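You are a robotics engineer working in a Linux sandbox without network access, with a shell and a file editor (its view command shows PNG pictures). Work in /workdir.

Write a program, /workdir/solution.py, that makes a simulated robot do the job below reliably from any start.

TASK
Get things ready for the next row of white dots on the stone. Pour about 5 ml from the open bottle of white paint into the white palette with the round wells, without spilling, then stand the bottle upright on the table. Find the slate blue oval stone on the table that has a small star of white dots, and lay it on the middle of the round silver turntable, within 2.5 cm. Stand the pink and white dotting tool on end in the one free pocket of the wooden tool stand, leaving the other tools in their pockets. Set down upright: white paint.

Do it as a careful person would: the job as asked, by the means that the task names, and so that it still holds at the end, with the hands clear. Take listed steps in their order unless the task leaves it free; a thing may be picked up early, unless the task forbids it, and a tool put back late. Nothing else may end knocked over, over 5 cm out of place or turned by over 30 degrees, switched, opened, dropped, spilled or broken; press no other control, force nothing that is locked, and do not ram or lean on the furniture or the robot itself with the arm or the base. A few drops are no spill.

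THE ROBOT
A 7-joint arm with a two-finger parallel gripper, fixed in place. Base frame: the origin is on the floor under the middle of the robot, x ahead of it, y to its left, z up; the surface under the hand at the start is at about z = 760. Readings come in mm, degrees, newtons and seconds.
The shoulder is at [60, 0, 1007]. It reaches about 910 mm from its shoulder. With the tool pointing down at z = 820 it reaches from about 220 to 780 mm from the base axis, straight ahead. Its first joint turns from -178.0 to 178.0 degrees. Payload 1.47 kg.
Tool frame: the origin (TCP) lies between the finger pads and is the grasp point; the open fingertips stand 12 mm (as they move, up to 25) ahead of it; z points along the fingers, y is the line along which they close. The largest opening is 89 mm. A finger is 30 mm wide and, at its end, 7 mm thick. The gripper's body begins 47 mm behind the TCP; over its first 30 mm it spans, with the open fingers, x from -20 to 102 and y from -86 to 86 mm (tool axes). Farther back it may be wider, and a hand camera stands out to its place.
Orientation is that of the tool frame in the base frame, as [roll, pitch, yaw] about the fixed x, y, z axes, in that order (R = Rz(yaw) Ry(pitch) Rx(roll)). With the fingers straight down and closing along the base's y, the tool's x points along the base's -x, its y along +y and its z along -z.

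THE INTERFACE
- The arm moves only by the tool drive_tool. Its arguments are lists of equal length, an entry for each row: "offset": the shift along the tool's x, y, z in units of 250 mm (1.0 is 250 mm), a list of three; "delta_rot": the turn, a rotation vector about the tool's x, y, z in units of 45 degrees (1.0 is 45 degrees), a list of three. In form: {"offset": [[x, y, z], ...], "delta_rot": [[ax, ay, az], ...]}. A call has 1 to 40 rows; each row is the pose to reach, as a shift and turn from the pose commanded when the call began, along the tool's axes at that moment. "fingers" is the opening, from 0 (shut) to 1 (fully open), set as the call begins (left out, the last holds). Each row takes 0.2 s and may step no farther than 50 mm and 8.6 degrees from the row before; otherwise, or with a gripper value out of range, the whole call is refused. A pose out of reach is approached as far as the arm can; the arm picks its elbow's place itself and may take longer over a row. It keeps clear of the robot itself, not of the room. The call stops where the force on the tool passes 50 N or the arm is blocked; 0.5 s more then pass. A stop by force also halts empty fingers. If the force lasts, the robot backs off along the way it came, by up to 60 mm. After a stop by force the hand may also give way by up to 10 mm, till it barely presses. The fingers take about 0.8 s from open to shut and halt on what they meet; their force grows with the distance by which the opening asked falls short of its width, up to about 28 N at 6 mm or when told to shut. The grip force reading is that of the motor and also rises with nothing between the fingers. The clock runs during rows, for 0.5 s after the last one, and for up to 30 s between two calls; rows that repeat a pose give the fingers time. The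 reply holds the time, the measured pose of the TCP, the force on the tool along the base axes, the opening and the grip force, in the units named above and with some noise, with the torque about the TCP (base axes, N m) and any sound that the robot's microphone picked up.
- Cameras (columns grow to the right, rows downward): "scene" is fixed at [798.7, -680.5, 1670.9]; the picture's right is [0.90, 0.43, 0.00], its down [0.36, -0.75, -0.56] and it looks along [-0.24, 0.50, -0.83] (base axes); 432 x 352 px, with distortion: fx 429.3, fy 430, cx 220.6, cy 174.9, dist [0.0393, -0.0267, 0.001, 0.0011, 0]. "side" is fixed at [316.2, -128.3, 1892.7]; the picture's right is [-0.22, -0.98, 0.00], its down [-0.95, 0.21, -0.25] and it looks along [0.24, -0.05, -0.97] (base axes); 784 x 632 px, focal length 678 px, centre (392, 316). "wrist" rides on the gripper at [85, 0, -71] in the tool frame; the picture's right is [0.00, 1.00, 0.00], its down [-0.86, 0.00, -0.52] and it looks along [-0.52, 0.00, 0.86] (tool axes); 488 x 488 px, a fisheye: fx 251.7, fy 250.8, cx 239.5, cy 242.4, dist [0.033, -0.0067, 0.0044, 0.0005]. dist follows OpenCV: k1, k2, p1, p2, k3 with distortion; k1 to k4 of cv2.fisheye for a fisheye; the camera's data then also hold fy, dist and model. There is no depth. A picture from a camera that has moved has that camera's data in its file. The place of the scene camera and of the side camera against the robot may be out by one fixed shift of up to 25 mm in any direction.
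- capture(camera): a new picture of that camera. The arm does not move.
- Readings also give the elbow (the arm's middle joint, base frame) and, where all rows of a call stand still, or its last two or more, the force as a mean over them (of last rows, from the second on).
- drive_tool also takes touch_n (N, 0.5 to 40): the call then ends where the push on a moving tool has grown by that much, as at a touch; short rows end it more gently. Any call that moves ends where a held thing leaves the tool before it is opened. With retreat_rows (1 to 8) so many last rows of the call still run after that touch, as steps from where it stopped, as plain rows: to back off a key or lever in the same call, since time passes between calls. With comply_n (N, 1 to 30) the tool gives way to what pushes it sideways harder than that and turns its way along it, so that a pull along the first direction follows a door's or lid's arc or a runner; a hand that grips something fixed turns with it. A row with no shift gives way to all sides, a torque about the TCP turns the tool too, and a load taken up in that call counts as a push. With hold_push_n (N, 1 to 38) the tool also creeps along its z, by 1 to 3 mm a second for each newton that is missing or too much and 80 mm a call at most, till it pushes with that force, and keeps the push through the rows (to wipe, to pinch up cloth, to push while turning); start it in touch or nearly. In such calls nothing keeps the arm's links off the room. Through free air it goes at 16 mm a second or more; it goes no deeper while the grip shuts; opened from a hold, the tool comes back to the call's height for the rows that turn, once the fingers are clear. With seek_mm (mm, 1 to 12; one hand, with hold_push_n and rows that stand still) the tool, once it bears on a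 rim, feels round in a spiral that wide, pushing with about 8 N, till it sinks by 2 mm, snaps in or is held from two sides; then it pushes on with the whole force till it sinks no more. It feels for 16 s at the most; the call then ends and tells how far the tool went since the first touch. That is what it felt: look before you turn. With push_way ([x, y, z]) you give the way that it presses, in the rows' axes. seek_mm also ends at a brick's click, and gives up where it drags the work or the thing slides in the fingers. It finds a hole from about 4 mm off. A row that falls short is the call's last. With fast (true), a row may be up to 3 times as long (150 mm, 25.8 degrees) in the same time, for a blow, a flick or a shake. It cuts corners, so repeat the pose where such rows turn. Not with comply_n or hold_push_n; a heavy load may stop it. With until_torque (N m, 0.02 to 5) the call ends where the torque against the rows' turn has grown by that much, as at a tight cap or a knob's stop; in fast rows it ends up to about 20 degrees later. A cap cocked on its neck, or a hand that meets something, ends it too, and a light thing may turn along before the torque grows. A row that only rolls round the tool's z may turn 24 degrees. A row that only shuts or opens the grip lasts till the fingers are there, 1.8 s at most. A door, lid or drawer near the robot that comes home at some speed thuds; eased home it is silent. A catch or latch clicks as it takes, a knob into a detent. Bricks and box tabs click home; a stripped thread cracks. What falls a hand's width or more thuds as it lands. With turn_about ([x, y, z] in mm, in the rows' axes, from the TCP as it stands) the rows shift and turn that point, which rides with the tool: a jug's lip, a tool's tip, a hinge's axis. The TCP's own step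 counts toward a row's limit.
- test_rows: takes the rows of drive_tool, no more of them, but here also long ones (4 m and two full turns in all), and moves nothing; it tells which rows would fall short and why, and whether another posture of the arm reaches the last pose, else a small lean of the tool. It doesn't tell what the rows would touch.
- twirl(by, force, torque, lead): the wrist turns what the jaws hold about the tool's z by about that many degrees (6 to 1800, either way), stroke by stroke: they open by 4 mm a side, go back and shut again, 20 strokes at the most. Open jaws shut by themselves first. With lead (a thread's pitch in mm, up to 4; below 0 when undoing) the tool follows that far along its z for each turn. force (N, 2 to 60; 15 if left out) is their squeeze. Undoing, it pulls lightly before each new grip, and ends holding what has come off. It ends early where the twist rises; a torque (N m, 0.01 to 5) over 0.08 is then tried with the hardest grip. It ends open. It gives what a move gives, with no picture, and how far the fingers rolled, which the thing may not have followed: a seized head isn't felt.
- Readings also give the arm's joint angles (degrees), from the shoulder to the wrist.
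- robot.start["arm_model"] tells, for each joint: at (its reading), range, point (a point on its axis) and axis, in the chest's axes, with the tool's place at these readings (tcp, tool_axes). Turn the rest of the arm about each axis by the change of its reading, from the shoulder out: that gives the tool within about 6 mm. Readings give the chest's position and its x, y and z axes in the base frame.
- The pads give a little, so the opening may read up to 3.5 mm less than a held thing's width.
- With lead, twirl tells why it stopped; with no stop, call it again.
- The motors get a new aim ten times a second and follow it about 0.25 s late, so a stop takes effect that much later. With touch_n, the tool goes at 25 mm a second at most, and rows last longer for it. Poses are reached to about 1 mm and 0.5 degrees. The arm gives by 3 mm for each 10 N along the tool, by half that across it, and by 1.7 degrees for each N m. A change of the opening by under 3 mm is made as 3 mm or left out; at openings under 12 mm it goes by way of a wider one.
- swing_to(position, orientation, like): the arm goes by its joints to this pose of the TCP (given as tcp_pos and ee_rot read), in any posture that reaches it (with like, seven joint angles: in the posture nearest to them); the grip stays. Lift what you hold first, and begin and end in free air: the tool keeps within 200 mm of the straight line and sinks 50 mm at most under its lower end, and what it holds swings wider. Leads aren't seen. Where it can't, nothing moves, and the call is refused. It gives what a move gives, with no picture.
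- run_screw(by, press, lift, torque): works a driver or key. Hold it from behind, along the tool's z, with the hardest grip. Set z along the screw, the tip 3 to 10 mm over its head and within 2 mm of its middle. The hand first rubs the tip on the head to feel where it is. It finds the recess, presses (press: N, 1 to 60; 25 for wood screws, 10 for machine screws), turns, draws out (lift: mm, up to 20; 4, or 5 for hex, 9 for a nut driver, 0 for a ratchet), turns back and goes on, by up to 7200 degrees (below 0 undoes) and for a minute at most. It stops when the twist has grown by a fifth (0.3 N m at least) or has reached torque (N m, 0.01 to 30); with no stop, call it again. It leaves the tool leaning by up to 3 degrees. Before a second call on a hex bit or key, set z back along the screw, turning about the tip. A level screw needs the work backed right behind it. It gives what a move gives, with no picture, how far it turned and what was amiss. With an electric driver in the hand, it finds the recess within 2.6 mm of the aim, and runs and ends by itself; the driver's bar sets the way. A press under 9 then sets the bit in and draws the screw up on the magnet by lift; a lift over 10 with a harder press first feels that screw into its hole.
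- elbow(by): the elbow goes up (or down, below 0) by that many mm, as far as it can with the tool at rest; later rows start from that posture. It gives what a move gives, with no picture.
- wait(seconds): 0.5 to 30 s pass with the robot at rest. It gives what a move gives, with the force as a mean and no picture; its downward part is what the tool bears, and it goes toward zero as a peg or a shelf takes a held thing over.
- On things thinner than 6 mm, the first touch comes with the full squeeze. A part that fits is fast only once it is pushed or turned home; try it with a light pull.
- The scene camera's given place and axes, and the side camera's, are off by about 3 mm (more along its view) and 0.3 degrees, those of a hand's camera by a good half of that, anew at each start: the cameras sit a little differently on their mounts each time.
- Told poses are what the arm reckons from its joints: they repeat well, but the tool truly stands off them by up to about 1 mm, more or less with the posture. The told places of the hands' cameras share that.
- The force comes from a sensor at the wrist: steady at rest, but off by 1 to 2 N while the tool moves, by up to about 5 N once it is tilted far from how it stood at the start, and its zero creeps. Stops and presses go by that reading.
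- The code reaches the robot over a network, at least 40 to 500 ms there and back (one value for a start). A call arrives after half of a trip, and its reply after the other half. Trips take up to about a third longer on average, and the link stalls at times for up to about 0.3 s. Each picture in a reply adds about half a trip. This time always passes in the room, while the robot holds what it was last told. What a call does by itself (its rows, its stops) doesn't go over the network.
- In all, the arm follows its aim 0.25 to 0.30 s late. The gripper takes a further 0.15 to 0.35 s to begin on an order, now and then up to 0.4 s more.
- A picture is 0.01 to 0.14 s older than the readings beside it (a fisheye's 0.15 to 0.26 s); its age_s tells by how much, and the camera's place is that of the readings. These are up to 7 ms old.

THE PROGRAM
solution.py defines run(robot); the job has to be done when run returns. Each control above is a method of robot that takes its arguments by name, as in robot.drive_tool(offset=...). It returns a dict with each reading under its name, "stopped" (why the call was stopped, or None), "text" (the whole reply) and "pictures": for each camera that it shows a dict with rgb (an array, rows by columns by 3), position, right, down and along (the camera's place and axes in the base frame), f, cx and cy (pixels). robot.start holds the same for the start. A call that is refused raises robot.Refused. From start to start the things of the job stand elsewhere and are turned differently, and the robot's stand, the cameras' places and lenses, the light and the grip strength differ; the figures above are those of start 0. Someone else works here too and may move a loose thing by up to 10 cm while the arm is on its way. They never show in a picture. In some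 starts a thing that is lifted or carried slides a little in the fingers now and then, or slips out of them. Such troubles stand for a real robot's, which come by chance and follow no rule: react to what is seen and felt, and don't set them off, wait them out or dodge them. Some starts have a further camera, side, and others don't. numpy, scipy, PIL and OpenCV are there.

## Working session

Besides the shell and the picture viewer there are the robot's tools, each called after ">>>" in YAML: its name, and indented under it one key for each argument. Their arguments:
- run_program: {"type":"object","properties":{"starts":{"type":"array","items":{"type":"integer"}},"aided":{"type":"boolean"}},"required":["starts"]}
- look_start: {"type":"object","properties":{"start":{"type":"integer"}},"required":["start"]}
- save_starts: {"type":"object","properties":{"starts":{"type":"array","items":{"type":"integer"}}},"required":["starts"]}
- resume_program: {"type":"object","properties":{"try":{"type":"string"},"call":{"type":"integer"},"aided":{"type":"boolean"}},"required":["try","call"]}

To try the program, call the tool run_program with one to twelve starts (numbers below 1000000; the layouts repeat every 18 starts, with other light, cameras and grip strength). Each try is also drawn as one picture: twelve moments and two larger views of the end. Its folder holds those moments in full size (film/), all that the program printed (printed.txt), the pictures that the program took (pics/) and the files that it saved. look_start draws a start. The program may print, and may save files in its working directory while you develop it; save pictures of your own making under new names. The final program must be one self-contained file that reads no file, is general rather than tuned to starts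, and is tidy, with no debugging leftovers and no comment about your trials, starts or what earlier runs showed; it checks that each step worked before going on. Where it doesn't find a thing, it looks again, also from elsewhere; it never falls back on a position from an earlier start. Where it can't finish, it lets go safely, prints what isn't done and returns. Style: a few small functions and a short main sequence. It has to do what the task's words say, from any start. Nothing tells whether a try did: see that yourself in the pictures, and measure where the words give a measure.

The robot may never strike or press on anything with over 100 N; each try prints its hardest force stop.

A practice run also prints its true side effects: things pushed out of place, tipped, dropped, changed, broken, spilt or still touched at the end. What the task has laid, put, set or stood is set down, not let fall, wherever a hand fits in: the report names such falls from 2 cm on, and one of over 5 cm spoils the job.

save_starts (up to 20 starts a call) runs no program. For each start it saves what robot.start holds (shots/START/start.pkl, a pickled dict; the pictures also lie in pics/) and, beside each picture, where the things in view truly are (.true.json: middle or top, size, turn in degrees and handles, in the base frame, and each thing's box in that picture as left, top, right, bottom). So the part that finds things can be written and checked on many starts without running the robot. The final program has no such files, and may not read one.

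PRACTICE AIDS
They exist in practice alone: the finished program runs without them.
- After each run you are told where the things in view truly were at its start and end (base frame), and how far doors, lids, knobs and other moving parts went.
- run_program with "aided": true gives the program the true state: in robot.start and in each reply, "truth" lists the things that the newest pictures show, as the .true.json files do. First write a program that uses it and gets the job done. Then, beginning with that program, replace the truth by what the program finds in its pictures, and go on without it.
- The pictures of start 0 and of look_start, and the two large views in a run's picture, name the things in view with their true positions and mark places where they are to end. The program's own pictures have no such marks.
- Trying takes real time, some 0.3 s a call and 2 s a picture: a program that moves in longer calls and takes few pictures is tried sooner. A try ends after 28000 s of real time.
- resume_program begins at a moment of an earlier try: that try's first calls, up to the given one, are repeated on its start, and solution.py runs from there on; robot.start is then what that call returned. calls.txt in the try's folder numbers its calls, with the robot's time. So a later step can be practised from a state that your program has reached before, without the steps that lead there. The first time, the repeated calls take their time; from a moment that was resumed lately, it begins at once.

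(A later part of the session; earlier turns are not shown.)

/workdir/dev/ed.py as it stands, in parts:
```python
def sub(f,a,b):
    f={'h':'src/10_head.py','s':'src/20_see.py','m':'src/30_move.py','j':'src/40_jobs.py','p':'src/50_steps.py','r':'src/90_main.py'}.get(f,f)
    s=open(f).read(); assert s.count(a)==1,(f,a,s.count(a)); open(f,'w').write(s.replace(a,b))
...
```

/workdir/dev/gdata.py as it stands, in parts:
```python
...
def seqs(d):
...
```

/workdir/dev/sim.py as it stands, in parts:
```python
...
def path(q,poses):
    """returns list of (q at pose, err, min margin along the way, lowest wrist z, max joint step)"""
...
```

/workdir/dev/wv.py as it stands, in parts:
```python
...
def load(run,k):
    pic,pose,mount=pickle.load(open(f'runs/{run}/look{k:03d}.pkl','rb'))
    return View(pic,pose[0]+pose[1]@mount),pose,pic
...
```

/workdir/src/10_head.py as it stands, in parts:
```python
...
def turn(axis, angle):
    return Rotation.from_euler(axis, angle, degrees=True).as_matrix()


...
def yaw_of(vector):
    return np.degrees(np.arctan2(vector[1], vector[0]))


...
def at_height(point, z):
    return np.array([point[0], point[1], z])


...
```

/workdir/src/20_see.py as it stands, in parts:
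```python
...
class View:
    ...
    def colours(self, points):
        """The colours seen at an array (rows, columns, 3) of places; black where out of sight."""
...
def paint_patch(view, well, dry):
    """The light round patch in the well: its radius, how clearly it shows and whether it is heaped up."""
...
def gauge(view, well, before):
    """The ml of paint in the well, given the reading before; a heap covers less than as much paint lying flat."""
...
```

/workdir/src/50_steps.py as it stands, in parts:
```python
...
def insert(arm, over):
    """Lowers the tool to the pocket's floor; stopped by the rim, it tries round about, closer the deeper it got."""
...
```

```bash
cd /workdir; cat src/50_steps.py src/90_main.py; cat dev/build.sh dev/final.py dev/wells.py dev/rest.py dev/x8.py
```

```text
# ---------------------------------------------------------------- shared steps

def nearest(things, point, within):
    things = [thing for thing in things if apart(thing.at, point) < within]
    return min(things, key=lambda thing: apart(thing.at, point), default=None)


def sight(arm, finder, name, outlooks):
    """Looks out from one place after another till the finder sees its thing."""
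    for pose in outlooks:
        arm.move(pose)
        for thing in finder(arm.look()):
            return thing
    raise Failed(f"the {name} was not found")


def survey(*yaws):
    """Outlooks over the table: first at these bearings, then nearer and farther all round."""
    return [lookout(yaw, 400 if yaw < 40 else 310, 1100, 20 if yaw < 40 else 8) for yaw in yaws] \
        + [lookout(yaw, 520, 1020, 25) for yaw in (55, 30, 5, -20, -40)] \
        + [lookout(yaw, 260, 1060, 0) for yaw in (-25, 15, 55)]


def locate(arm, finder, name, *yaws):
    """Sights a thing, then measures it from straight above."""
    thing = sight(arm, finder, name, survey(*yaws))
    arm.move(above(thing.at))
    return confirm(arm, finder, thing, name)


def confirm(arm, finder, thing, name):
    """The thing as a new picture shows it, moved or not."""
    thing = nearest(finder(arm.look()), thing.at, 150)
    log(name, thing)
    if thing is None:
        raise Failed(f"the {name} is no longer where it was seen")
    return thing


def approach(arm, finder, thing, name, route_to, look_from=0):
    """Goes to a route's look-out point till the thing is seen to stay put; gives it and the route."""
    for _ in range(4):
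        route = route_to(thing)
        arm.move(*route[:look_from + 1])
        before, thing = thing, confirm(arm, finder, thing, name)
        if apart(thing.at, before.at) < 6 and abs(wrap(thing.yaw - before.yaw, 180)) < 8:
            shift = thing.at - before.at
            return thing, [(tcp + shift, frame) for tcp, frame in route]
    raise Failed(f"the {name} does not stay in its place")


def pick(arm, grasp, width, opening, lift):
    """Feels for the ground beside a lying thing and takes it with the fingertips just off the ground."""
    advance = (fingertip(width) - fingertip(opening)) * -grasp[1][2, 2]
    arm.move(raised(grasp, 28), fingers=opening / 89)
    if arm.feel(raised(grasp, 6), 4, step=5):
        raise Blocked("the fingers met something on their way down")
    if not arm.feel(raised(grasp, -advance - 5), 2.5, step=1.0):
        raise Failed("the fingers found no ground")
    log('ground', arm.pose[0] - grasp[0] + advance * UP)
    arm.move((at_height(grasp[0], arm.pose[0][2] + advance + 0.5), grasp[1]))
    arm.take(width, lift)


def set_down(arm, pose):
    """Lowers what is held till it touches, near this pose, and lets go."""
    if not arm.feel(raised(pose, -15), 2.5, step=1.5):
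        raise Failed("the held thing found nothing to rest on")
    log('set down', arm.pose[0] - pose[0])
    arm.release()


def put_back(arm):
    """Sets the held thing down where it was taken from."""
    over, place = arm.choose([arm.way_back])
    arm.move(over, step=25)
    set_down(arm, place)
    arm.move(over, step=20)


# ---------------------------------------------------------------- the paint

def take_bottle(arm, well):
    """Finds the bottle and lifts it; gives it as it stood."""
    seen = sight(arm, find_bottle, "bottle", survey(45, 15, 65))
    bottle, route = approach(arm, lambda view: bottle_near(view, seen), seen, "bottle",
                             lambda thing: arm.choose(bottle_routes(thing.at, well)), look_from=1)
    arm.move(raised(route[2], 70), fingers=0.72)
    if arm.feel(route[2], 4, step=5):
        raise Failed("the fingers met something beside the bottle")
    arm.take(2 * BOTTLE_RADIUS, CARRY)
    return bottle


def held_mouth(arm, view, before):
    """The mouth's place in the tool frame, seen anew where it shows; a bottle that has slid far is not poured."""
    tcp, pose = arm.pose
    guess, frame = tcp + pose @ before, pose @ HOLD.T
    near, clearness = fit_mouth(view, guess, frame, (-3, 3), (0, 0))
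    far, far_clearness = fit_mouth(view, guess, frame, (-12, 12), (0, 0), (-36, 6))
    jumped = far_clearness > max(0.78, clearness + 0.05) and np.linalg.norm(far - guess) > 6
    seen = far if jumped else near if clearness > 0.45 else guess
    mouth = pose.T @ (seen - tcp)
    log('mouth', HOLD @ (mouth - MOUTH), clearness, far_clearness)
    if np.linalg.norm(mouth - MOUTH) > 11 or arm.opening < 2 * BOTTLE_RADIUS - 4:
        raise Failed("the bottle has slid in the fingers")
    return mouth


def trickle(arm, well, mouth, tilt, poured):
    """Tilts the bottle on in small steps till the well holds enough or fills fast; gives the tilt and the ml."""
    aim, now = pouring(well, tilt, mouth), mouth
    arm.move(aim, step=15)
    while tilt < 106:
        view = arm.look()
        before, poured = poured, gauge(view, well, poured)
        log('tilt', tilt, 'poured', poured)
        if poured + 0.6 + max(0, poured - before - 0.8) > DOSE:  # with what is still on its way
            return tilt, poured
        if poured < 2:
            now = held_mouth(arm, view, now)
        tilt += np.interp(tilt, [78, 82], [1.0, 0.4])
        target = well - at_height(aim[1] @ (now - mouth), 0)
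        rows = [pouring(target, tilt, mouth, roll=ROCK * part) for part in (0.5, 1, 1, 0.5, 0, 0, 0)]
        if arm.drive(rows, aim):
            raise Failed("the pour was stopped")
        aim = rows[-1]
    raise Beyond("no more paint comes out of the bottle")


def dose(arm, well, mouth):
    """Pours, tilts the bottle back for a look at the well, and pours on while it holds too little."""
    tilt, rest = 78.0, pouring(well, 70, mouth)
    try:
        arm.move(rest, step=15)
        first = arm.look()
        poured = at_first = gauge(first, well, 0)
        for _ in range(6):
            tilt, poured = trickle(arm, well, mouth, tilt - 2, poured)
            arm.move(rest)
            view = arm.look()
            poured = max(poured, gauge(view, well, poured)) if well_changed(first, view, well) else at_first
            log('tilt', 70., 'poured', poured)
            if poured > DOSE - 1:
                return
        raise Beyond("too little paint is in the well")
    finally:
        if arm.way_back:
            arm.move(rest, pouring(well, 55, mouth, 50), step=25)


def pour_paint(arm):
    well = locate(arm, find_palette, "palette", 10, 35, -15)
    bottle = take_bottle(arm, well.at)
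    mouth = held_mouth(arm, arm.look(), MOUTH)
    well, _ = approach(arm, find_palette, well, "palette", lambda thing: [short_of(thing.at)])
    arm.move(pouring(well.at, 55, mouth, 40), step=25)
    dose(arm, well.at, held_mouth(arm, arm.look(), mouth))
    try:
        put_back(arm)
        arm.move(raised(arm.pose, 90 - CARRY))
        if not bottle_stands(arm.look(), bottle):
            raise Failed("the bottle does not stand upright")
    except Failed as why:
        raise Beyond(f"the paint is poured, but {why}") from why


# ---------------------------------------------------------------- the stone

def take_stone(arm, turntable):
    """Lifts the stone by its sides or, where a finger finds no room there, by its ends; gives the route."""
    stone = locate(arm, find_stone, "stone", 10, 35, -15)
    ground = TURNTABLE_TOP if apart(stone.at, turntable) < TURNTABLE_RADIUS else TABLE
    for span, opening in ((STONE_WIDTH, 68), (STONE_LENGTH, 89)):
        stone, route = approach(arm, lambda view: find_stone(view, ground), stone, "stone",
                                lambda thing: arm.choose(stone_routes(thing, span, ground, turntable)))
        try:
            pick(arm, route[1], span, opening, TURNTABLE_TOP + HOVER - ground)
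            return route
        except Blocked:
            arm.move(route[0], step=20)
    raise Failed("the fingers find no room beside the stone")


def lay_stone(arm):
    turntable = locate(arm, find_turntable, "turntable", -20, -45, 5)
    route = take_stone(arm, turntable.at)
    arm.move(route[2], step=25)
    set_down(arm, route[3])
    arm.move(route[4], above(turntable.at))
    view = arm.look()
    turntable = nearest(find_turntable(view), turntable.at, 150) or turntable
    log(turntable, list(find_stone(view, TURNTABLE_TOP)))
    if nearest(find_stone(view, TURNTABLE_TOP), turntable.at, 15) is None:
        raise Failed("the stone is not on the middle of the turntable")


# ---------------------------------------------------------------- the dotting tool

def locate_pocket(arm, yaw):
    """Sights the free pocket, then measures it from close in front."""
    outlooks = [lookout(yaw + skew, 700, 930, 40) for skew in (-6, -20, 8, 22, -34)]
    pocket = sight(arm, find_pocket, "free pocket", outlooks)
    arm.move(lookout(bearing(pocket.at), apart(pocket.at, SHOULDER) - 95, 925, 40))
    return confirm(arm, find_pocket, pocket, "free pocket")


def take_tool(arm, tool):
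    """Lifts the tool by its white shaft; gives the hand's lean and the pink end's tip in the tool frame."""
    arm.move(above(tool.at))
    tool = confirm(arm, find_tool, tool, "tool")
    lean = next((lean for lean in (0, 4, 25) if arm.reaches(tool_route(tool, lean))), 0)
    tool, route = approach(arm, find_tool, tool, "tool", lambda thing: arm.choose([tool_route(thing, lean)]))
    pick(arm, route[2], 8, 19, 30)
    if lean > 4:  # this hold cannot turn it upright, so it is to be laid down nearer
        arm.way_back = [aloft(pose, reach=680, z=TABLE) for pose in arm.way_back]
        raise Failed("the tool lay too far out")
    tcp, pose = arm.way_back[1]
    return lean, pose.T @ (tool.at + TOOL_HALF * heading(tool.yaw) - tcp)


def insert(arm, over):
    """Lowers the tool to the pocket's floor; stopped by the rim, it tries round about, closer the deeper it got."""
    aims, deepest, pose = [over[0]], -np.inf, over[1]
    while aims:
        aim = aims.pop(0)
        arm.move((aim, pose), step=15)
        if not arm.feel(raised((aim, pose), -HOVER - POCKET_DEPTH - 12), 2.5, step=1.5):
            raise Failed("the tool found no floor in the pocket")
        depth = aim[2] - HOVER - arm.pose[0][2]
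        log('probe', (aim - over[0])[:2], depth)
        arm.look()  # dev
        if depth > 0.75 * POCKET_DEPTH:
            return
        arm.move((aim, pose), step=15)
        if depth > deepest + 5:
            deepest, ways = depth, yaw_of(pose[:, 2]) + np.array([180, 60, 300, 0, 120, 240])
            aims = list(aim + np.interp(depth, [8, 14, 20, 24], [8, 3.5, 3.5, 1.8]) * heading(ways))
    raise Failed("the tool does not find the pocket")


def stand_tool(arm):
    tool = sight(arm, find_tool, "tool", survey(-5, 20, -30))
    pocket = locate_pocket(arm, bearing(tool.at))
    lean, tip = take_tool(arm, tool)
    arm.look()  # dev
    near, over, _ = arm.choose(pocket_routes(pocket.at, lean, tip))
    arm.move(near, over, step=20)
    arm.look()  # dev
    try:
        insert(arm, over)
        arm.release(9)
        arm.move((arm.pose[0] - 60 * arm.pose[1][:, 2], arm.pose[1]), step=15)
        if not pink_at(arm.look(), pocket.at + 5 * UP):
            raise Failed("the tool does not stand in the pocket")
    finally:
        arm.move(aloft(arm.pose, np.inf, over[0][2]), near, step=20)

# ---------------------------------------------------------------- the job

def clear(arm):
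    """Ends with the hand empty and out of the way; what cannot be put back is set down right below."""
    try:
        if arm.way_back:
            put_back(arm)
    except Failed:
        if arm.way_back:
            set_down(arm, (at_height(arm.pose[0], TABLE), arm.pose[1]))
            arm.move(raised(arm.pose, 90), step=20)
    arm.home()


def attempt(arm, step):
    """Tries a step up to four times, each time from a fresh look at the table; gives whether it worked."""
    for _ in range(4):
        try:
            step(arm)
            return True
        except Failed as why:
            print(f"Step broken off: {why}.")
            if isinstance(why, Beyond):
                break
        finally:
            clear(arm)
    return False


def run(robot):
    steps = {"pour the paint and stand the bottle upright": pour_paint,
             "lay the stone on the turntable": lay_stone,
             "stand the dotting tool in its pocket": stand_tool}
    try:
        arm = Arm(robot)
        for what, step in list(steps.items()):
            if attempt(arm, step):
                del steps[what]
    except Failed as why:
        print(f"Stopped early: {why}.")
    for what in steps:
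        print(f"Not done: {what}.")
#!/bin/bash
# usage: build.sh [extra python]
cd /workdir; cat src/*.py dev/tail.py > solution.py; echo -e "$1" >> solution.py; python -c "import ast;exec(open('solution.py').read())" && wc -l solution.py
import glob,re
text=''
for f in sorted(glob.glob('/workdir/src/*.py')):
    text+=open(f).read()
lines=[l for l in text.split('\n') if not l.strip().startswith('log(') and not l.rstrip().endswith('# dev')]
text='\n'.join(lines).rstrip('\n')+'\n'
text=re.sub(r'\n+(# -{20,} )',r'\n\n\n\1',text)
open('/workdir/solution.py','w').write(text)
# wells.py RUNGLOB : the last pour looks of final-build runs, from pics/
import sys,glob,json,os; sys.path.insert(0,'dev')
from wv import *
def loadp(f):
    p=json.load(open(f[:-4]+'.json')); p['rgb']=np.array(Image.open(f).convert('RGB')); return View(p,np.array(p['position'],float))
def rect(v,c,half=24,step=0.32):
    far=yaw_of(c-v.eye); x,y=np.meshgrid(*[np.arange(-half,half,step)]*2)
    return v.colours(c+np.dstack([-y,-x,0*x])@turn('z',far).T)
n=8; rows=[]
for d in sorted(glob.glob('runs/'+sys.argv[1]+'*')):
    fs=sorted(glob.glob(d+'/pics/*_wrist.png')); V=[loadp(f) for f in fs]
    low=[k for k,v in enumerate(V) if v.eye[2]<TABLE+190]
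    # longest run of nearly equal camera places
    best=[];cur=[0]
    for k in range(1,len(V)):
        if np.linalg.norm(V[k].eye-V[k-1].eye)<62: cur.append(k)
        else: cur=[k]
        if len(cur)>len(best): best=list(cur)
    well=None
    for k in range(best[0]-1,0,-1):
        w=next(find_palette(V[k]),None)
        if w: well=w.at; break
    row=[];g=[];b=0
    for k in best[-n:]:
        try: b=gauge(V[k],well,b)
        except Failed: b=-1
        g.append(round(float(b),1))
        im=rect(V[k],well,26,0.38); lo,hi=np.percentile(im,[0.5,90]); im=Image.fromarray(np.clip((im-lo*.8)/(hi*1.15-lo*.8)*255,0,255).astype('u1'))
        ImageDraw.Draw(im).text((1,123),f'{d[14:]}:{os.path.basename(fs[k])[:3]} {b:.1f}',fill=(255,255,0)); row.append(im)
    print(d,len(best),g); rows.append(row)
w,h=rows[0][0].size; M=Image.new('RGB',(w*n,h*len(rows)))
for j,row in enumerate(rows):
    for k,i in enumerate(row): M.paste(i,(w*k,h*j))
M.save('v/m.png')
import sys,glob,json,os; sys.path.insert(0,'dev')
from gdata import *
def rect(v,c,half=25,step=0.25):
    far=yaw_of(c-v.eye); x,y=np.meshgrid(*[np.arange(-half,half,step)]*2)
    return v.colours(c+np.dstack([-y,-x,0*x])@turn('z',far).T)
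ims=[]
for a in sys.argv[1:]:
    d,*lab=a.split(':'); d='runs/'+d.replace('_','_start')
    name,well,S=seqs(d)[-1] if d[5:8] not in('044','051') else seqs(d)[0]
    for k,v in S[-2:]:
        v.rgb=v.rgb.astype('f4'); r,c,h=paint_patch(v,well,False)
        im=rect(v,well); lo,hi=np.percentile(im,[0.5,85]); im=Image.fromarray(np.clip((im-lo*.9)/(hi*1.1-lo*.9)*255,0,255).astype('u1'))
        ImageDraw.Draw(im).text((1,186),f'{name}:{k} r{r:.1f} c{c:.2f} {"H" if h else "P"} {lab}',fill=(255,255,0)); ims.append(im)
n=8; M=Image.new('RGB',(200*n,200*((len(ims)+n-1)//n)))
for k,i in enumerate(ims): M.paste(i,(200*(k%n),200*(k//n)))
M.save('v/m.png')
def run(robot):
    """practice only: pour (or not), then empty the bottle on the table"""
    arm = Arm(robot)
    well = locate(arm, find_palette, "palette", 10, 35, -15)
    bottle = take_bottle(arm, well.at)
    mouth = held_mouth(arm, arm.look(), MOUTH)
    well, _ = approach(arm, find_palette, well, "palette", lambda thing: [short_of(thing.at)])
    arm.move(pouring(well.at, 55, mouth, 40), step=25)
    if POUR:
        try: dose(arm, well.at, held_mouth(arm, arm.look(), mouth))
        except Failed as why: print(why)
        arm.move(short_of(well.at)); arm.look()
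    spot = well.at - 150 * heading(bearing(well.at) + 70)
    arm.drive(between(arm.pose, pouring(spot, 55, rise=90)))
    log(arm.drive(between(arm.pose, pouring(spot, 125, rise=90), 15)))
    for k in range(2):
        arm.drive([pouring(spot, 125, rise=90, roll=x) for x in (6, 12, 12, 6, 0)]); arm.note(robot.wait(seconds=5))
    arm.look()
```

```bash
cd /workdir; d=runs/052_start1078; ls $d; cat $d/printed.txt; sed -n '120,215p' $d/calls.txt | cut -c1-260
```

```text
calls.txt
film
film.png
pics
printed.txt
solution.py
Step broken off: the fingers have lost their hold.
Step broken off: the fingers have lost their hold.
Step broken off: the fingers found no ground.
Step broken off: the fingers found no ground.
Not done: lay the stone on the turntable.
120 187.6 s drive_tool
121 190.5 s drive_tool
122 191.8 s drive_tool
123 194.0 s drive_tool
124 195.9 s drive_tool
125 199.1 s drive_tool
126 202.1 s drive_tool
127 204.3 s swing_to
128 207.1 s drive_tool
129 209.5 s drive_tool
130 209.8 s capture
131 212.4 s drive_tool
132 212.5 s capture
133 215.8 s drive_tool
134 215.9 s capture
135 218.7 s drive_tool
136 218.9 s capture
137 220.7 s drive_tool
138 220.8 s capture
139 222.6 s drive_tool
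140 224.3 s drive_tool
141 227.3 s drive_tool
142 228.6 s drive_tool
143 230.8 s drive_tool
144 232.7 s drive_tool
145 234.8 s drive_tool
146 237.8 s drive_tool
147 240.0 s swing_to
148 242.9 s drive_tool
149 245.2 s drive_tool
150 245.3 s capture
151 248.0 s drive_tool
152 248.2 s capture
153 251.4 s drive_tool
154 251.6 s capture
155 255.0 s drive_tool
156 255.2 s capture
157 256.8 s drive_tool
158 256.9 s capture
159 258.6 s drive_tool
160 260.2 s drive_tool
161 264.0 s drive_tool
162 266.7 s drive_tool
163 268.9 s swing_to
164 271.4 s drive_tool
165 273.6 s drive_tool
166 273.8 s capture
167 276.4 s drive_tool
168 276.6 s capture
169 279.9 s drive_tool
170 280.1 s capture
171 283.4 s drive_tool
172 283.6 s capture
173 285.2 s drive_tool
174 285.4 s capture
175 287.0 s drive_tool
176 288.7 s drive_tool
177 292.2 s drive_tool
178 294.9 s drive_tool
179 296.4 s swing_to
180 297.9 s drive_tool
181 299.6 s drive_tool
182 299.8 s capture
183 303.4 s drive_tool
184 303.6 s capture
185 305.9 s drive_tool
186 306.1 s capture
187 308.9 s drive_tool
188 309.0 s capture
189 311.5 s drive_tool
190 311.7 s capture
191 314.0 s drive_tool
192 315.6 s drive_tool
193 317.7 s drive_tool
194 319.0 s drive_tool
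195 320.7 s drive_tool
196 322.4 s drive_tool
197 326.5 s drive_tool
198 330.6 s swing_to
199 335.2 s drive_tool
200 336.4 s drive_tool
201 344.0 s drive_tool
202 345.9 s drive_tool
203 347.3 s drive_tool
204 354.8 s drive_tool
205 356.6 s drive_tool
206 357.9 s drive_tool
207 365.3 s drive_tool
208 367.2 s drive_tool
209 368.5 s drive_tool
210 377.2 s drive_tool
211 379.1 s drive_tool
212 380.8 s drive_tool
213 382.9 s drive_tool
214 383.0 s capture
215 385.4 s drive_tool
```

```bash
cd /workdir; cat dev/tail.py; cat dev/gdata.py; cat dev/gscore.py; cat dev/pours.py; cat dev/sim.py | head -80
```

```text
# dev hooks
import pickle, time
np.set_printoptions(precision=2, suppress=True, linewidth=250)
_T0 = time.time(); _S = {'n': 0, 'clock': 0}
def log(*a):
    with open('log.txt', 'a') as f:
        print('%5.1f' % _S['clock'], *[('%.2f' % x if isinstance(x, (float, np.floating)) else (x.at, round(float(x.yaw), 1)) if isinstance(x, Thing) else x) for x in a], file=f)
_note = Arm.note
def note(self, r):
    _note(self, r); s = r.get('stopped'); _S['clock'] = r['clock']
    if s: log('STOP', s[:70], r['wrist_force'], r['opening'])
Arm.note = note
def look(self):
    pic = self.picture(); _S['n'] += 1
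    pickle.dump((pic, self.pose, self.mount), open('look%03d.pkl' % _S['n'], 'wb')); log('look', _S['n'], self.angles.round(), self.opening)
    return View(pic, self.pose[0] + self.pose[1] @ self.mount)
Arm.look = look

def run(robot):
    arm = Arm(robot)
    for step in STEPS:
        print(step.__name__, attempt(arm, step))
# gdata.py : all pour sequences as (name, [(view, well)...]) -> v/seq.pkl holds the edge scores
import sys,glob,json,os; sys.path.insert(0,'dev')
from wv import *
from pours import info
from multiprocessing import Pool
def loadp(f):
    p=json.load(open(f[:-4]+'.json')); p['rgb']=np.array(Image.open(f).convert('RGB')); return View(p,np.array(p['position'],float))
def seqs(d):
    fs=sorted(glob.glob(d+'/pics/*_wrist.png')); V=[loadp(f) for f in fs]
    groups=[[0]]
    for k in range(1,len(V)):
        if np.linalg.norm(V[k].eye-V[k-1].eye)<62: groups[-1].append(k)
        else: groups.append([k])
    out=[]
    for g in groups:
        if len(g)<7: continue
        well=None
        for k in range(g[0]-1,max(g[0]-5,0),-1):
            w=next(find_palette(V[k]),None)
            if w and (well is None or k==g[0]-2): well=w.at
        if well is None: continue
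        S=[]
        for k in g:
            v=V[k]; v.rgb=v.rgb.astype(np.float16); S.append((os.path.basename(fs[k])[:3],v))
        out.append((d[5:8]+'_'+d[14:],well,S))
    return out
if __name__=='__main__':
    ds=[d for p in sys.argv[1:] for d in sorted(glob.glob('runs/'+p+'*'))]
    os.makedirs('/tmp/seq',exist_ok=True)
    for d in ds:
        for j,s in enumerate(seqs(d)): pickle.dump(s,open(f'/tmp/seq/{s[0]}_{j}.pkl','wb'))
import sys,glob,os; sys.path.insert(0,'dev')
from wv import *
def rect(v,c,half=26,step=0.5):
    far=yaw_of(c-v.eye); x,y=np.meshgrid(*[np.arange(-half,half,step)]*2)
    return v.colours(c+np.dstack([-y,-x,0*x])@turn('z',far).T)
out={}
for f in sorted(glob.glob('/tmp/seq/*.pkl')):
    name,well,S=pickle.load(open(f,'rb')); R=[]
    for k,view in S:
        view.rgb=view.rgb.astype(np.float32)
        far, radii = heading(yaw_of(well - view.eye)), np.arange(5, 22, 0.25)
        rings = circle(view.plan(well[2], 5.25, 0.75, well - 1.5 * far).reshape(-1, 1, 1, 3), radii)
        level = np.log(light(view.colours(rings.reshape(-1, 36, 3))) + 10).reshape(rings.shape[:3])
        edges = np.tanh((level[:, 1:-10] - level[:, 7:-4]) / 0.1).mean(2)
        r,c,h=paint_patch(view,well)
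        try: g=gauge(view,well,0)
        except Failed: g=-1
        R.append(dict(k=k,edges=edges.astype('f2'),r=r,c=c,h=h,g=g,im=rect(view,well).astype('f2'),eye=view.eye))
    out[os.path.basename(f)[:-4]]=R
pickle.dump(out,open('/tmp/scores.pkl','wb'))
# pours.py N RUNGLOB... : last N dose looks of each run, rectified
import sys,glob,re; sys.path.insert(0,'dev')
from wv import *
def info(d):
    L=open(d+'/log.txt').read().splitlines(); look=0; ks=[]; well=None; rims=[]; t=[]
    for l in L:
        w=l.split()
        if w[1]=='look': look=int(w[2])
        elif w[1]=='palette' and 'array' in l: well=np.array([float(x) for x in re.findall(r'-?\d+\.\d*',l[6:])[:3]]); 
        elif w[1]=='rim': rims.append([float(x) for x in re.findall(r'-?\d+\.\d*',l[6:])[:3]])
        elif w[1]=='tilt': ks.append(look); t.append((float(w[0]),float(w[2]),float(w[4]))); W=well
    return (ks,t,W+(np.median(rims[-9:],0) if rims else 0)) if ks else None
def rect(v,c,half=24,step=0.32):
    far=yaw_of(c-v.eye); x,y=np.meshgrid(*[np.arange(-half,half,step)]*2)
    return v.colours(c+np.dstack([-y,-x,0*x])@turn('z',far).T)
if __name__=='__main__':
    n=int(sys.argv[1]); rows=[]
    for g in sys.argv[2:]:
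      for d in sorted(glob.glob('runs/'+g+'*')):
        I=info(d)
        if not I: continue
        ks,t,c=I; row=[]
        for k,tt in list(zip(ks,t))[-n:]:
            v,pose,pic=load(d[5:],k); im=rect(v,c,24,0.38)
            lo,hi=np.percentile(im,[0.5,90]); im=Image.fromarray(np.clip((im-lo*.8)/(hi*1.15-lo*.8)*255,0,255).astype('u1'))
            ImageDraw.Draw(im).text((1,115),f'{d[14:]}:{k} {tt[1]:.1f} {tt[2]:.1f}',fill=(255,255,0)); row.append(im)
        rows.append(row)
    w,h=rows[0][0].size; M=Image.new('RGB',(w*n,h*len(rows)))
    for j,row in enumerate(rows):
        for k,i in enumerate(row): M.paste(i,(w*k,h*j))
    M.save('v/m.png')
import pickle,json,glob
exec(open('src/10_head.py').read())
Rot=Rotation
def unit(v): return np.asarray(v,float)/np.linalg.norm(v)
exec(open('dev/kin.py').read())
np.set_printoptions(precision=0,suppress=True,linewidth=200)
K=Kin(pickle.load(open('shots/0/start.pkl','rb')))
LAY=[]
for s in range(18):
    T={}
    for f in glob.glob(f'shots/{s}/pics/*.true.json'):
        for t in json.load(open(f))['things']: T[t['name']]=t
    g=lambda n:np.array(T[n].get('centre',T[n].get('top')),float)
    LAY.append(dict(bottle=g('white paint bottle'),well=g('paint palette')+20.75*heading(T['paint palette']['yaw']),stone=g('slate blue oval stone'),tool=g('pink and white dotting tool'),pocket=g('free tool stand pocket'),turntable=g('turntable top'),centre=g('turntable top')+[40,270,-33],T=T))
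def path(q,poses):
    """returns list of (q at pose, err, min margin along the way, lowest wrist z, max joint step)"""
    out=[]
    for p,R in poses:
        p0,R0,_,_=K.fk(q); rv=Rot.from_matrix(R0.T@R).as_rotvec()
        n=int(max(1,np.linalg.norm(p-p0)/35,np.degrees(np.linalg.norm(rv))/7))+1
        m=999;low=9999;err=0;dq=0
        for t in np.arange(1,n+1)/n:
            q2,e=K.ik(p0+(p-p0)*t,R0@Rot.from_rotvec(rv*t).as_matrix(),q,iters=12,pull=0); dq=max(dq,abs(q2-q).max()); q=q2
            m=min(m,(q-K.lo).min(),(K.hi-q).min()); P=K.fk(q)[2]; low=min(low,P[4:,2].min()); err=max(err,e)
        out.append((q,err,m,low,dq))
    return out
def polar(az,r,z): return at_height(SHOULDER+r*heading(az),z)
HOME=K.ik(polar(10,400,1100),hand(10,20),[10,0,0,100,0,60,0])[0]
```

View /workdir/runs/052_start1078/film.png

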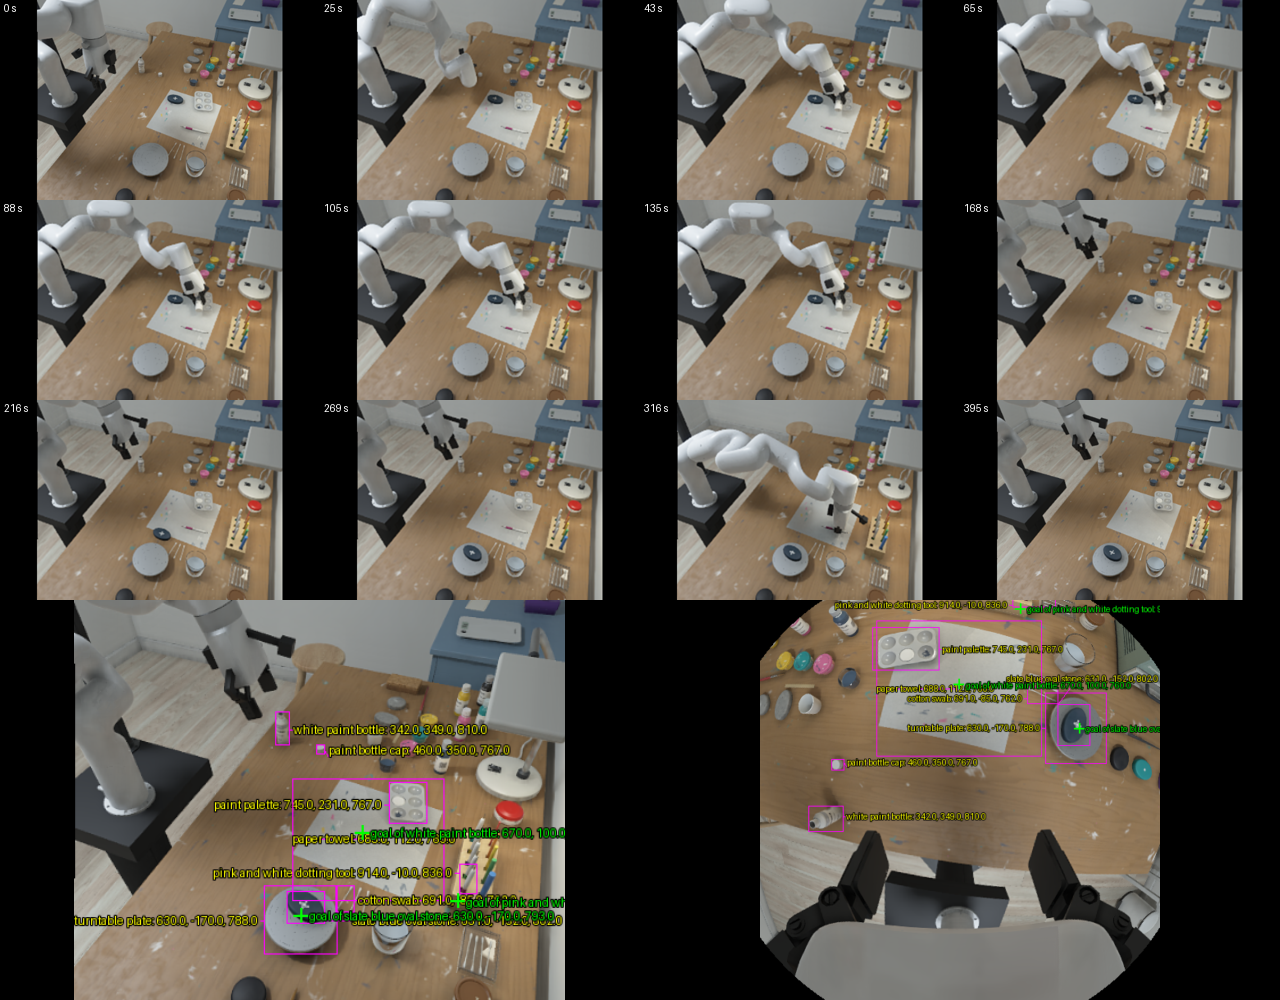

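```bash
cd /workdir; dev/build.sh "STEPS=[lay_stone]
_drive=Arm.drive
def drive(self, rows, base=None, **o):
    s=_drive(self, rows, base, **o); log('drive', len(rows), o, 'aim', rows[-1][0], 'got', self.pose[0], s); return s
Arm.drive=drive
_n2=Arm.note
def n2(self,r):
    _n2(self,r); log('   F', r['wrist_force'], r['opening'], (r.get('text') or '')[:0])
Arm.note=n2"
```

```text
949 solution.py
```

>>> resume_program:
  try: "052_start1078"
  call: 148
  aided: true

```text
start 1078: the program ran to its end; ended at 355 s after 67 calls; force stops 0; side effects: none; picture: runs/053_start1078/film.png
truly, at the start (base frame, mm): white paint bottle middle [346.0, 342.0, 810.0], turned -4.0 degrees; paint palette middle [745.0, 231.0, 767.0], turned -165.0 degrees; craft table top [670.0, 100.0, 760.0], turned -90.0 degrees; slate blue oval stone middle [608.0, 191.0, 770.0], turned -87.0 degrees; turntable top top [630.0, -170.0, 793.0], turned -90.0 degrees; pink and white dotting tool middle [753.0, 44.0, 766.0], turned 4.0 degrees; free tool stand pocket top [912.0, -8.0, 768.0], turned -90.0 degrees; turntable plate middle [630.0, -170.0, 788.0], turned to -0.0 degrees (shut 0.0, open 360.0); cotton swab middle [691.0, -85.0, 762.0], turned -100.0 degrees; cotton swab middle [713.0, -85.0, 762.0], turned -93.0 degrees; black round stone middle [600.0, -330.0, 770.0], turned -82.0 degrees; cotton swab middle [735.0, -85.0, 762.0], turned -86.0 degrees; paper towel middle [688.0, 112.0, 760.0], its own corners [[557.0, 260.0, 760.0], [539.0, -19.0, 760.0], [819.0, -37.0, 760.0], [837.0, 243.0, 760.0]], 100% lying open
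truly, at the end (base frame, mm): white paint bottle middle [342.0, 349.0, 810.0], turned -10.0 degrees; paint palette middle [745.0, 231.0, 767.0], turned -165.0 degrees; craft table top [670.0, 100.0, 760.0], turned -90.0 degrees; slate blue oval stone middle [631.0, -152.0, 802.0], turned -105.0 degrees; turntable top top [630.0, -170.0, 793.0], turned -90.0 degrees; pink and white dotting tool middle [753.0, 46.0, 766.0], turned 4.0 degrees; free tool stand pocket top [912.0, -8.0, 768.0], turned -90.0 degrees; paper towel middle [688.0, 112.0, 760.0], its own corners [[557.0, 260.0, 760.0], [540.0, -19.0, 760.0], [819.0, -37.0, 760.0], [837.0, 243.0, 760.0]], 100% lying open; turntable plate middle [630.0, -170.0, 788.0], turned to 0.1 degrees (shut 0.0, open 360.0); paint bottle cap middle [460.0, 350.0, 767.0], turned -90.0 degrees; cotton swab middle [691.0, -85.0, 762.0], turned -100.0 degrees
truly, parts that move: turntable plate turns from 0 (shut) to 360 (open) degrees: -0 at the start, -0 to 0.1 on the way, 0.1 at the end
Step broken off: the fingers found no ground.
Step broken off: the fingers found no ground.
Step broken off: the fingers found no ground.
Step broken off: the fingers found no ground.
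lay_stone False
```

```bash
cd /workdir; head -60 runs/053_start1078/log.txt | cut -c1-250
```

```text
242.9    F [0.1, 0.6, 0.2] 88.70 
243.8    F [0.1, 0.4, 0.1] 88.70 
244.9    F [0.1, 0.4, 0.0] 88.70 
244.9 drive 2 {'fingers': 1.0} aim [ 453.5   69.5 1099.7] got [ 453.5   69.5 1099.7] None
247.6    F [-0.2, 0.1, 0.0] 88.70 
247.6 drive 8 {} aim [ 435.88 -136.81 1100.  ] got [ 436.1 -136.6 1100.6] None
247.6 look 1 [ -7. -32. -10. 130.  -7.  61.   6.] 88.70
250.5    F [-0.1, 0.4, 0.1] 88.70 
250.5 drive 9 {} aim [ 582.83 -154.93  919.73] got [ 582.2 -156.   919.5] None
250.5 look 2 [ -3.   4. -13. 130.   2.  21.  -1.] 88.70
250.5 turntable (array([ 628.77, -169.91,  793.  ]), 0.0)
254.0    F [0.2, 0.2, 0.1] 88.70 
254.0 drive 12 {} aim [ 453.92   69.46 1100.  ] got [ 453.8   70.1 1100. ] None
254.0 look 3 [  9. -31.   0. 130.   0.  60.  -0.] 88.70
257.8    F [-0.1, 0.4, 0.0] 88.70 
257.8 drive 12 {} aim [ 595.01 -155.69  919.73] got [ 595.6 -156.5  919.5] None
257.8 look 4 [ -4.   6. -13. 127.   4.  22.  -3.] 88.70
257.8 stone (array([ 628.08, -148.85,  770.  ]), 164.2)
259.7    F [0.2, 0.1, 0.3] 88.70 
259.7 drive 3 {} aim [ 626.59 -148.43  908.82] got [ 626.5 -147.8  908.1] None
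259.7 look 5 [ -3.  14. -12. 117.   4.  30.  -1.] 88.70
259.7 stone (array([ 629.9 , -151.58,  803.  ]), 163.2)
261.6    F [-0.1, 0.1, 0.1] 68.00 
261.6 drive 3 {'fingers': 0.7640449438202247} aim [ 628.41 -151.16  879.82] got [ 628.7 -151.8  881. ] None
263.3    F [0.1, 0.3, 0.1] 68.00 
263.3 drive 5 {'touch_n': 4} aim [ 628.41 -151.16  857.82] got [ 627.8 -151.3  856.8] None
266.6    F [0.1, 0.1, 0.2] 68.00 
266.6 drive 13 {'touch_n': 2.5} aim [ 628.41 -151.16  843.82] got [ 628.8 -150.2  844.4] None
269.3    F [0.2, 0.1, -0.1] 68.00 
269.3 drive 10 {} aim [ 582.1  -137.87 1020.  ] got [ 582.4 -138.8 1020.3] None
271.0    F [0.4, 0.1, -0.1] 68.00 
272.7    F [0.1, 0.1, 0.2] 88.70 
272.7 drive 2 {'fingers': 1.0} aim [ 454.    69.6 1099.7] got [ 454.    69.7 1099.9] None
275.0    F [-0.2, 0.3, -0.1] 88.70 
275.0 drive 8 {} aim [ 435.88 -136.81 1100.  ] got [ 435.9 -137.5 1100. ] None
275.0 look 6 [ -6. -32. -11. 130.  -8.  61.   6.] 88.70
277.9    F [0.1, 0.2, 0.3] 88.70 
277.9 drive 9 {} aim [ 582.87 -155.02  919.73] got [ 582.9 -154.9  919.1] None
277.9 look 7 [ -3.   4. -13. 130.   2.  21.  -1.] 88.70
277.9 turntable (array([ 628.96, -169.92,  793.  ]), 0.0)
281.3    F [0.2, 0.6, 0.2] 88.70 
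281.3 drive 12 {} aim [ 453.92   69.46 1100.  ] got [ 451.9   68.9 1099.8] None
281.3 look 8 [  9. -32.   0. 131.   0.  60.  -0.] 88.70
284.9    F [0.2, 0.2, 0.0] 88.70 
284.9 drive 12 {} aim [ 595.16 -155.57  919.73] got [ 595.6 -155.   919. ] None
284.9 look 9 [ -3.   6. -13. 128.   4.  21.  -3.] 88.70
284.9 stone (array([ 627.78, -149.18,  770.  ]), 164.2)
286.8    F [0.0, 0.3, 0.0] 88.70 
286.8 drive 3 {} aim [ 626.3  -148.76  908.81] got [ 626.8 -148.5  907.9] None
286.8 look 10 [ -3.  14. -12. 116.   5.  31.  -2.] 88.70
286.8 stone (array([ 629.86, -151.47,  803.  ]), 163.0)
288.7    F [0.0, 0.1, 0.1] 68.00 
288.7 drive 3 {'fingers': 0.7640449438202247} aim [ 628.38 -151.04  879.81] got [ 628.4 -151.1  880.5] None
290.4    F [0.3, 0.3, 0.3] 68.00 
290.4 drive 5 {'touch_n': 4} aim [ 628.38 -151.04  857.81] got [ 627.8 -151.1  857.1] None
293.9    F [-0.1, 0.2, 0.2] 68.00 
293.9 drive 14 {'touch_n': 2.5} aim [ 628.38 -151.04  843.82] got [ 629.  -151.1  844.9] None
296.6    F [0.1, 0.1, 0.2] 68.00 
296.6 drive 10 {} aim [ 581.91 -138.6  1020.  ] got [ 581.7 -138.5 1019.7] None
298.1    F [0.0, 0.1, 0.6] 68.00 
```

```bash
cd /workdir; python - <<'E'
import re
p='src/40_jobs.py'; s=open(p).read()
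s=s.replace("shift = thing.at - before.at","shift = at_height(thing.at - before.at, 0)")
open(p,'w').write(s)
E
grep -n "shift = " src/40_jobs.py; ls /tmp/seq | tr '\n' ' '; cat dev/wv.py; nproc
```

```text
035_1010_0.pkl 035_1012_0.pkl 035_1013_0.pkl 035_1014_0.pkl 035_1015_0.pkl 035_1017_0.pkl 035_1021_0.pkl 035_1022_0.pkl 035_1023_0.pkl 035_1024_0.pkl 035_1025_0.pkl 035_1026_0.pkl 041_1027_0.pkl 041_1028_0.pkl 041_1029_0.pkl 041_1030_0.pkl 041_1031_0.pkl 041_1031_1.pkl 041_1032_0.pkl 041_1033_0.pkl 041_1034_0.pkl 041_1035_0.pkl 041_1036_0.pkl 041_1036_1.pkl 041_1037_0.pkl 041_1038_0.pkl 042_1030_0.pkl 042_1031_0.pkl 042_1033_0.pkl 043_1008_0.pkl 043_1031_0.pkl 043_1036_0.pkl 044_1008_0.pkl 044_1012_0.pkl 044_1013_0.pkl 044_1023_0.pkl 044_1025_0.pkl 045_1039_0.pkl 045_1040_0.pkl 045_1041_0.pkl 045_1042_0.pkl 045_1043_0.pkl 045_1044_0.pkl 045_1044_1.pkl 045_1045_0.pkl 045_1046_0.pkl 045_1047_0.pkl 045_1048_0.pkl 045_1049_0.pkl 045_1050_0.pkl 046_1051_0.pkl 046_1052_0.pkl 046_1053_0.pkl 046_1054_0.pkl 046_1055_0.pkl 046_1056_0.pkl 046_1057_0.pkl 046_1058_0.pkl 046_1059_0.pkl 046_1060_0.pkl 046_1061_0.pkl 046_1062_0.pkl 049_1063_0.pkl 049_1064_0.pkl 049_1065_0.pkl 049_1066_0.pkl 049_1066_1.pkl 049_1067_0.pkl 049_1068_0.pkl 049_1069_0.pkl 049_1070_0.pkl 049_1071_0.pkl 049_1072_0.pkl 049_1073_0.pkl 049_1074_0.pkl # wv.py cols RUN x,y looks : rectified views of the well + mouth crop
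import sys,pickle,glob,numpy as np
sys.path.insert(0,'dev')
exec(''.join(open(f).read() for f in sorted(glob.glob('src/[1-4]*.py'))))
log=lambda *a:None
from PIL import Image,ImageDraw
def load(run,k):
    pic,pose,mount=pickle.load(open(f'runs/{run}/look{k:03d}.pkl','rb'))
    return View(pic,pose[0]+pose[1]@mount),pose,pic
def rng(ks):
    for k in ks.split(','):
        yield from (range(int(k.split('-')[0]),int(k.split('-')[1])+1) if '-' in k else [int(k)])
if __name__=='__main__':
  n=int(sys.argv[1]); ims=[]
  for a in sys.argv[2:]:
    run,xy,ks=a.split(':'); c=np.array([*map(float,xy.split(',')),0])
    for k in rng(ks):
        v,pose,pic=load(run,k)
        im=v.colours(v.plan(PALETTE_TOP-1,23,0.2,c))[::-1]
        lo,hi=np.percentile(im,[0.5,99]); im=Image.fromarray(np.clip((im-lo*.8)/(hi-lo*.8)*255,0,255).astype('u1'))
        m=Image.fromarray(np.array(pic['rgb'],'u1')).crop((185,205,301,300)).resize((231,189),Image.BICUBIC)
        t=Image.new('RGB',(231,420)); t.paste(im,(0,0)); t.paste(m,(0,231))
        tilt=np.degrees(np.arccos((pose[1]@HOLD[2])[2]))
        ImageDraw.Draw(t).text((3,3),f'{run[4:]}:{k} {tilt:.1f}',fill=(255,0,0)); ims.append(t)
  w,h=ims[0].size; M=Image.new('RGB',(w*min(n,len(ims)),h*((len(ims)+n-1)//n)))
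  for k,i in enumerate(ims): M.paste(i,(w*(k%n),h*(k//n)))
  M.save('v/m.png')
2
```

```bash
cd /workdir; time python dev/gdata.py 051 052; cat > dev/seqs.py <<'E'
import sys,glob,os; sys.path.insert(0,'dev')
from wv import *
def rect(v,c,half=26,step=0.4):
    far=yaw_of(c-v.eye); x,y=np.meshgrid(*[np.arange(-half,half,step)]*2)
    return v.colours(c+np.dstack([-y,-x,0*x])@turn('z',far).T)
def one(f):
    name,well,S=pickle.load(open(f,'rb')); R=[]; b=0
    for k,view in S:
        view.rgb=view.rgb.astype(np.float32)
        r,c,h=paint_patch(view,well,b<1)
        try: b=gauge(view,well,b)
        except Failed: pass
        R.append(dict(k=k,r=r,c=c,h=h,g=b,im=rect(view,well).astype('f2'),eye=view.eye,axes=view.axes))
    return os.path.basename(f)[:-4],R
if __name__=='__main__':
    from multiprocessing import Pool
    out=dict(Pool(2).map(one,sorted(glob.glob('/tmp/seq/*.pkl'))))
    pickle.dump(out,open('/tmp/seqs.pkl','wb'))
E
time python dev/seqs.py; python - <<'E'
import pickle
D=pickle.load(open('/tmp/seqs.pkl','rb'))
for n,R in D.items():
    if n[:3]<'044': continue
    print(n,len(R),' '.join(f"{x['r']:.1f}{'H' if x['h'] else 'p'}{int(x['c']*10)}" for x in R[-11:]))
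E
```

```text
Still running in the background as job /tmp/bash_jobs.1000/09381ec56406 (pid 12117).
real	1m15.890s
user	0m51.173s
sys	0m7.918s
```

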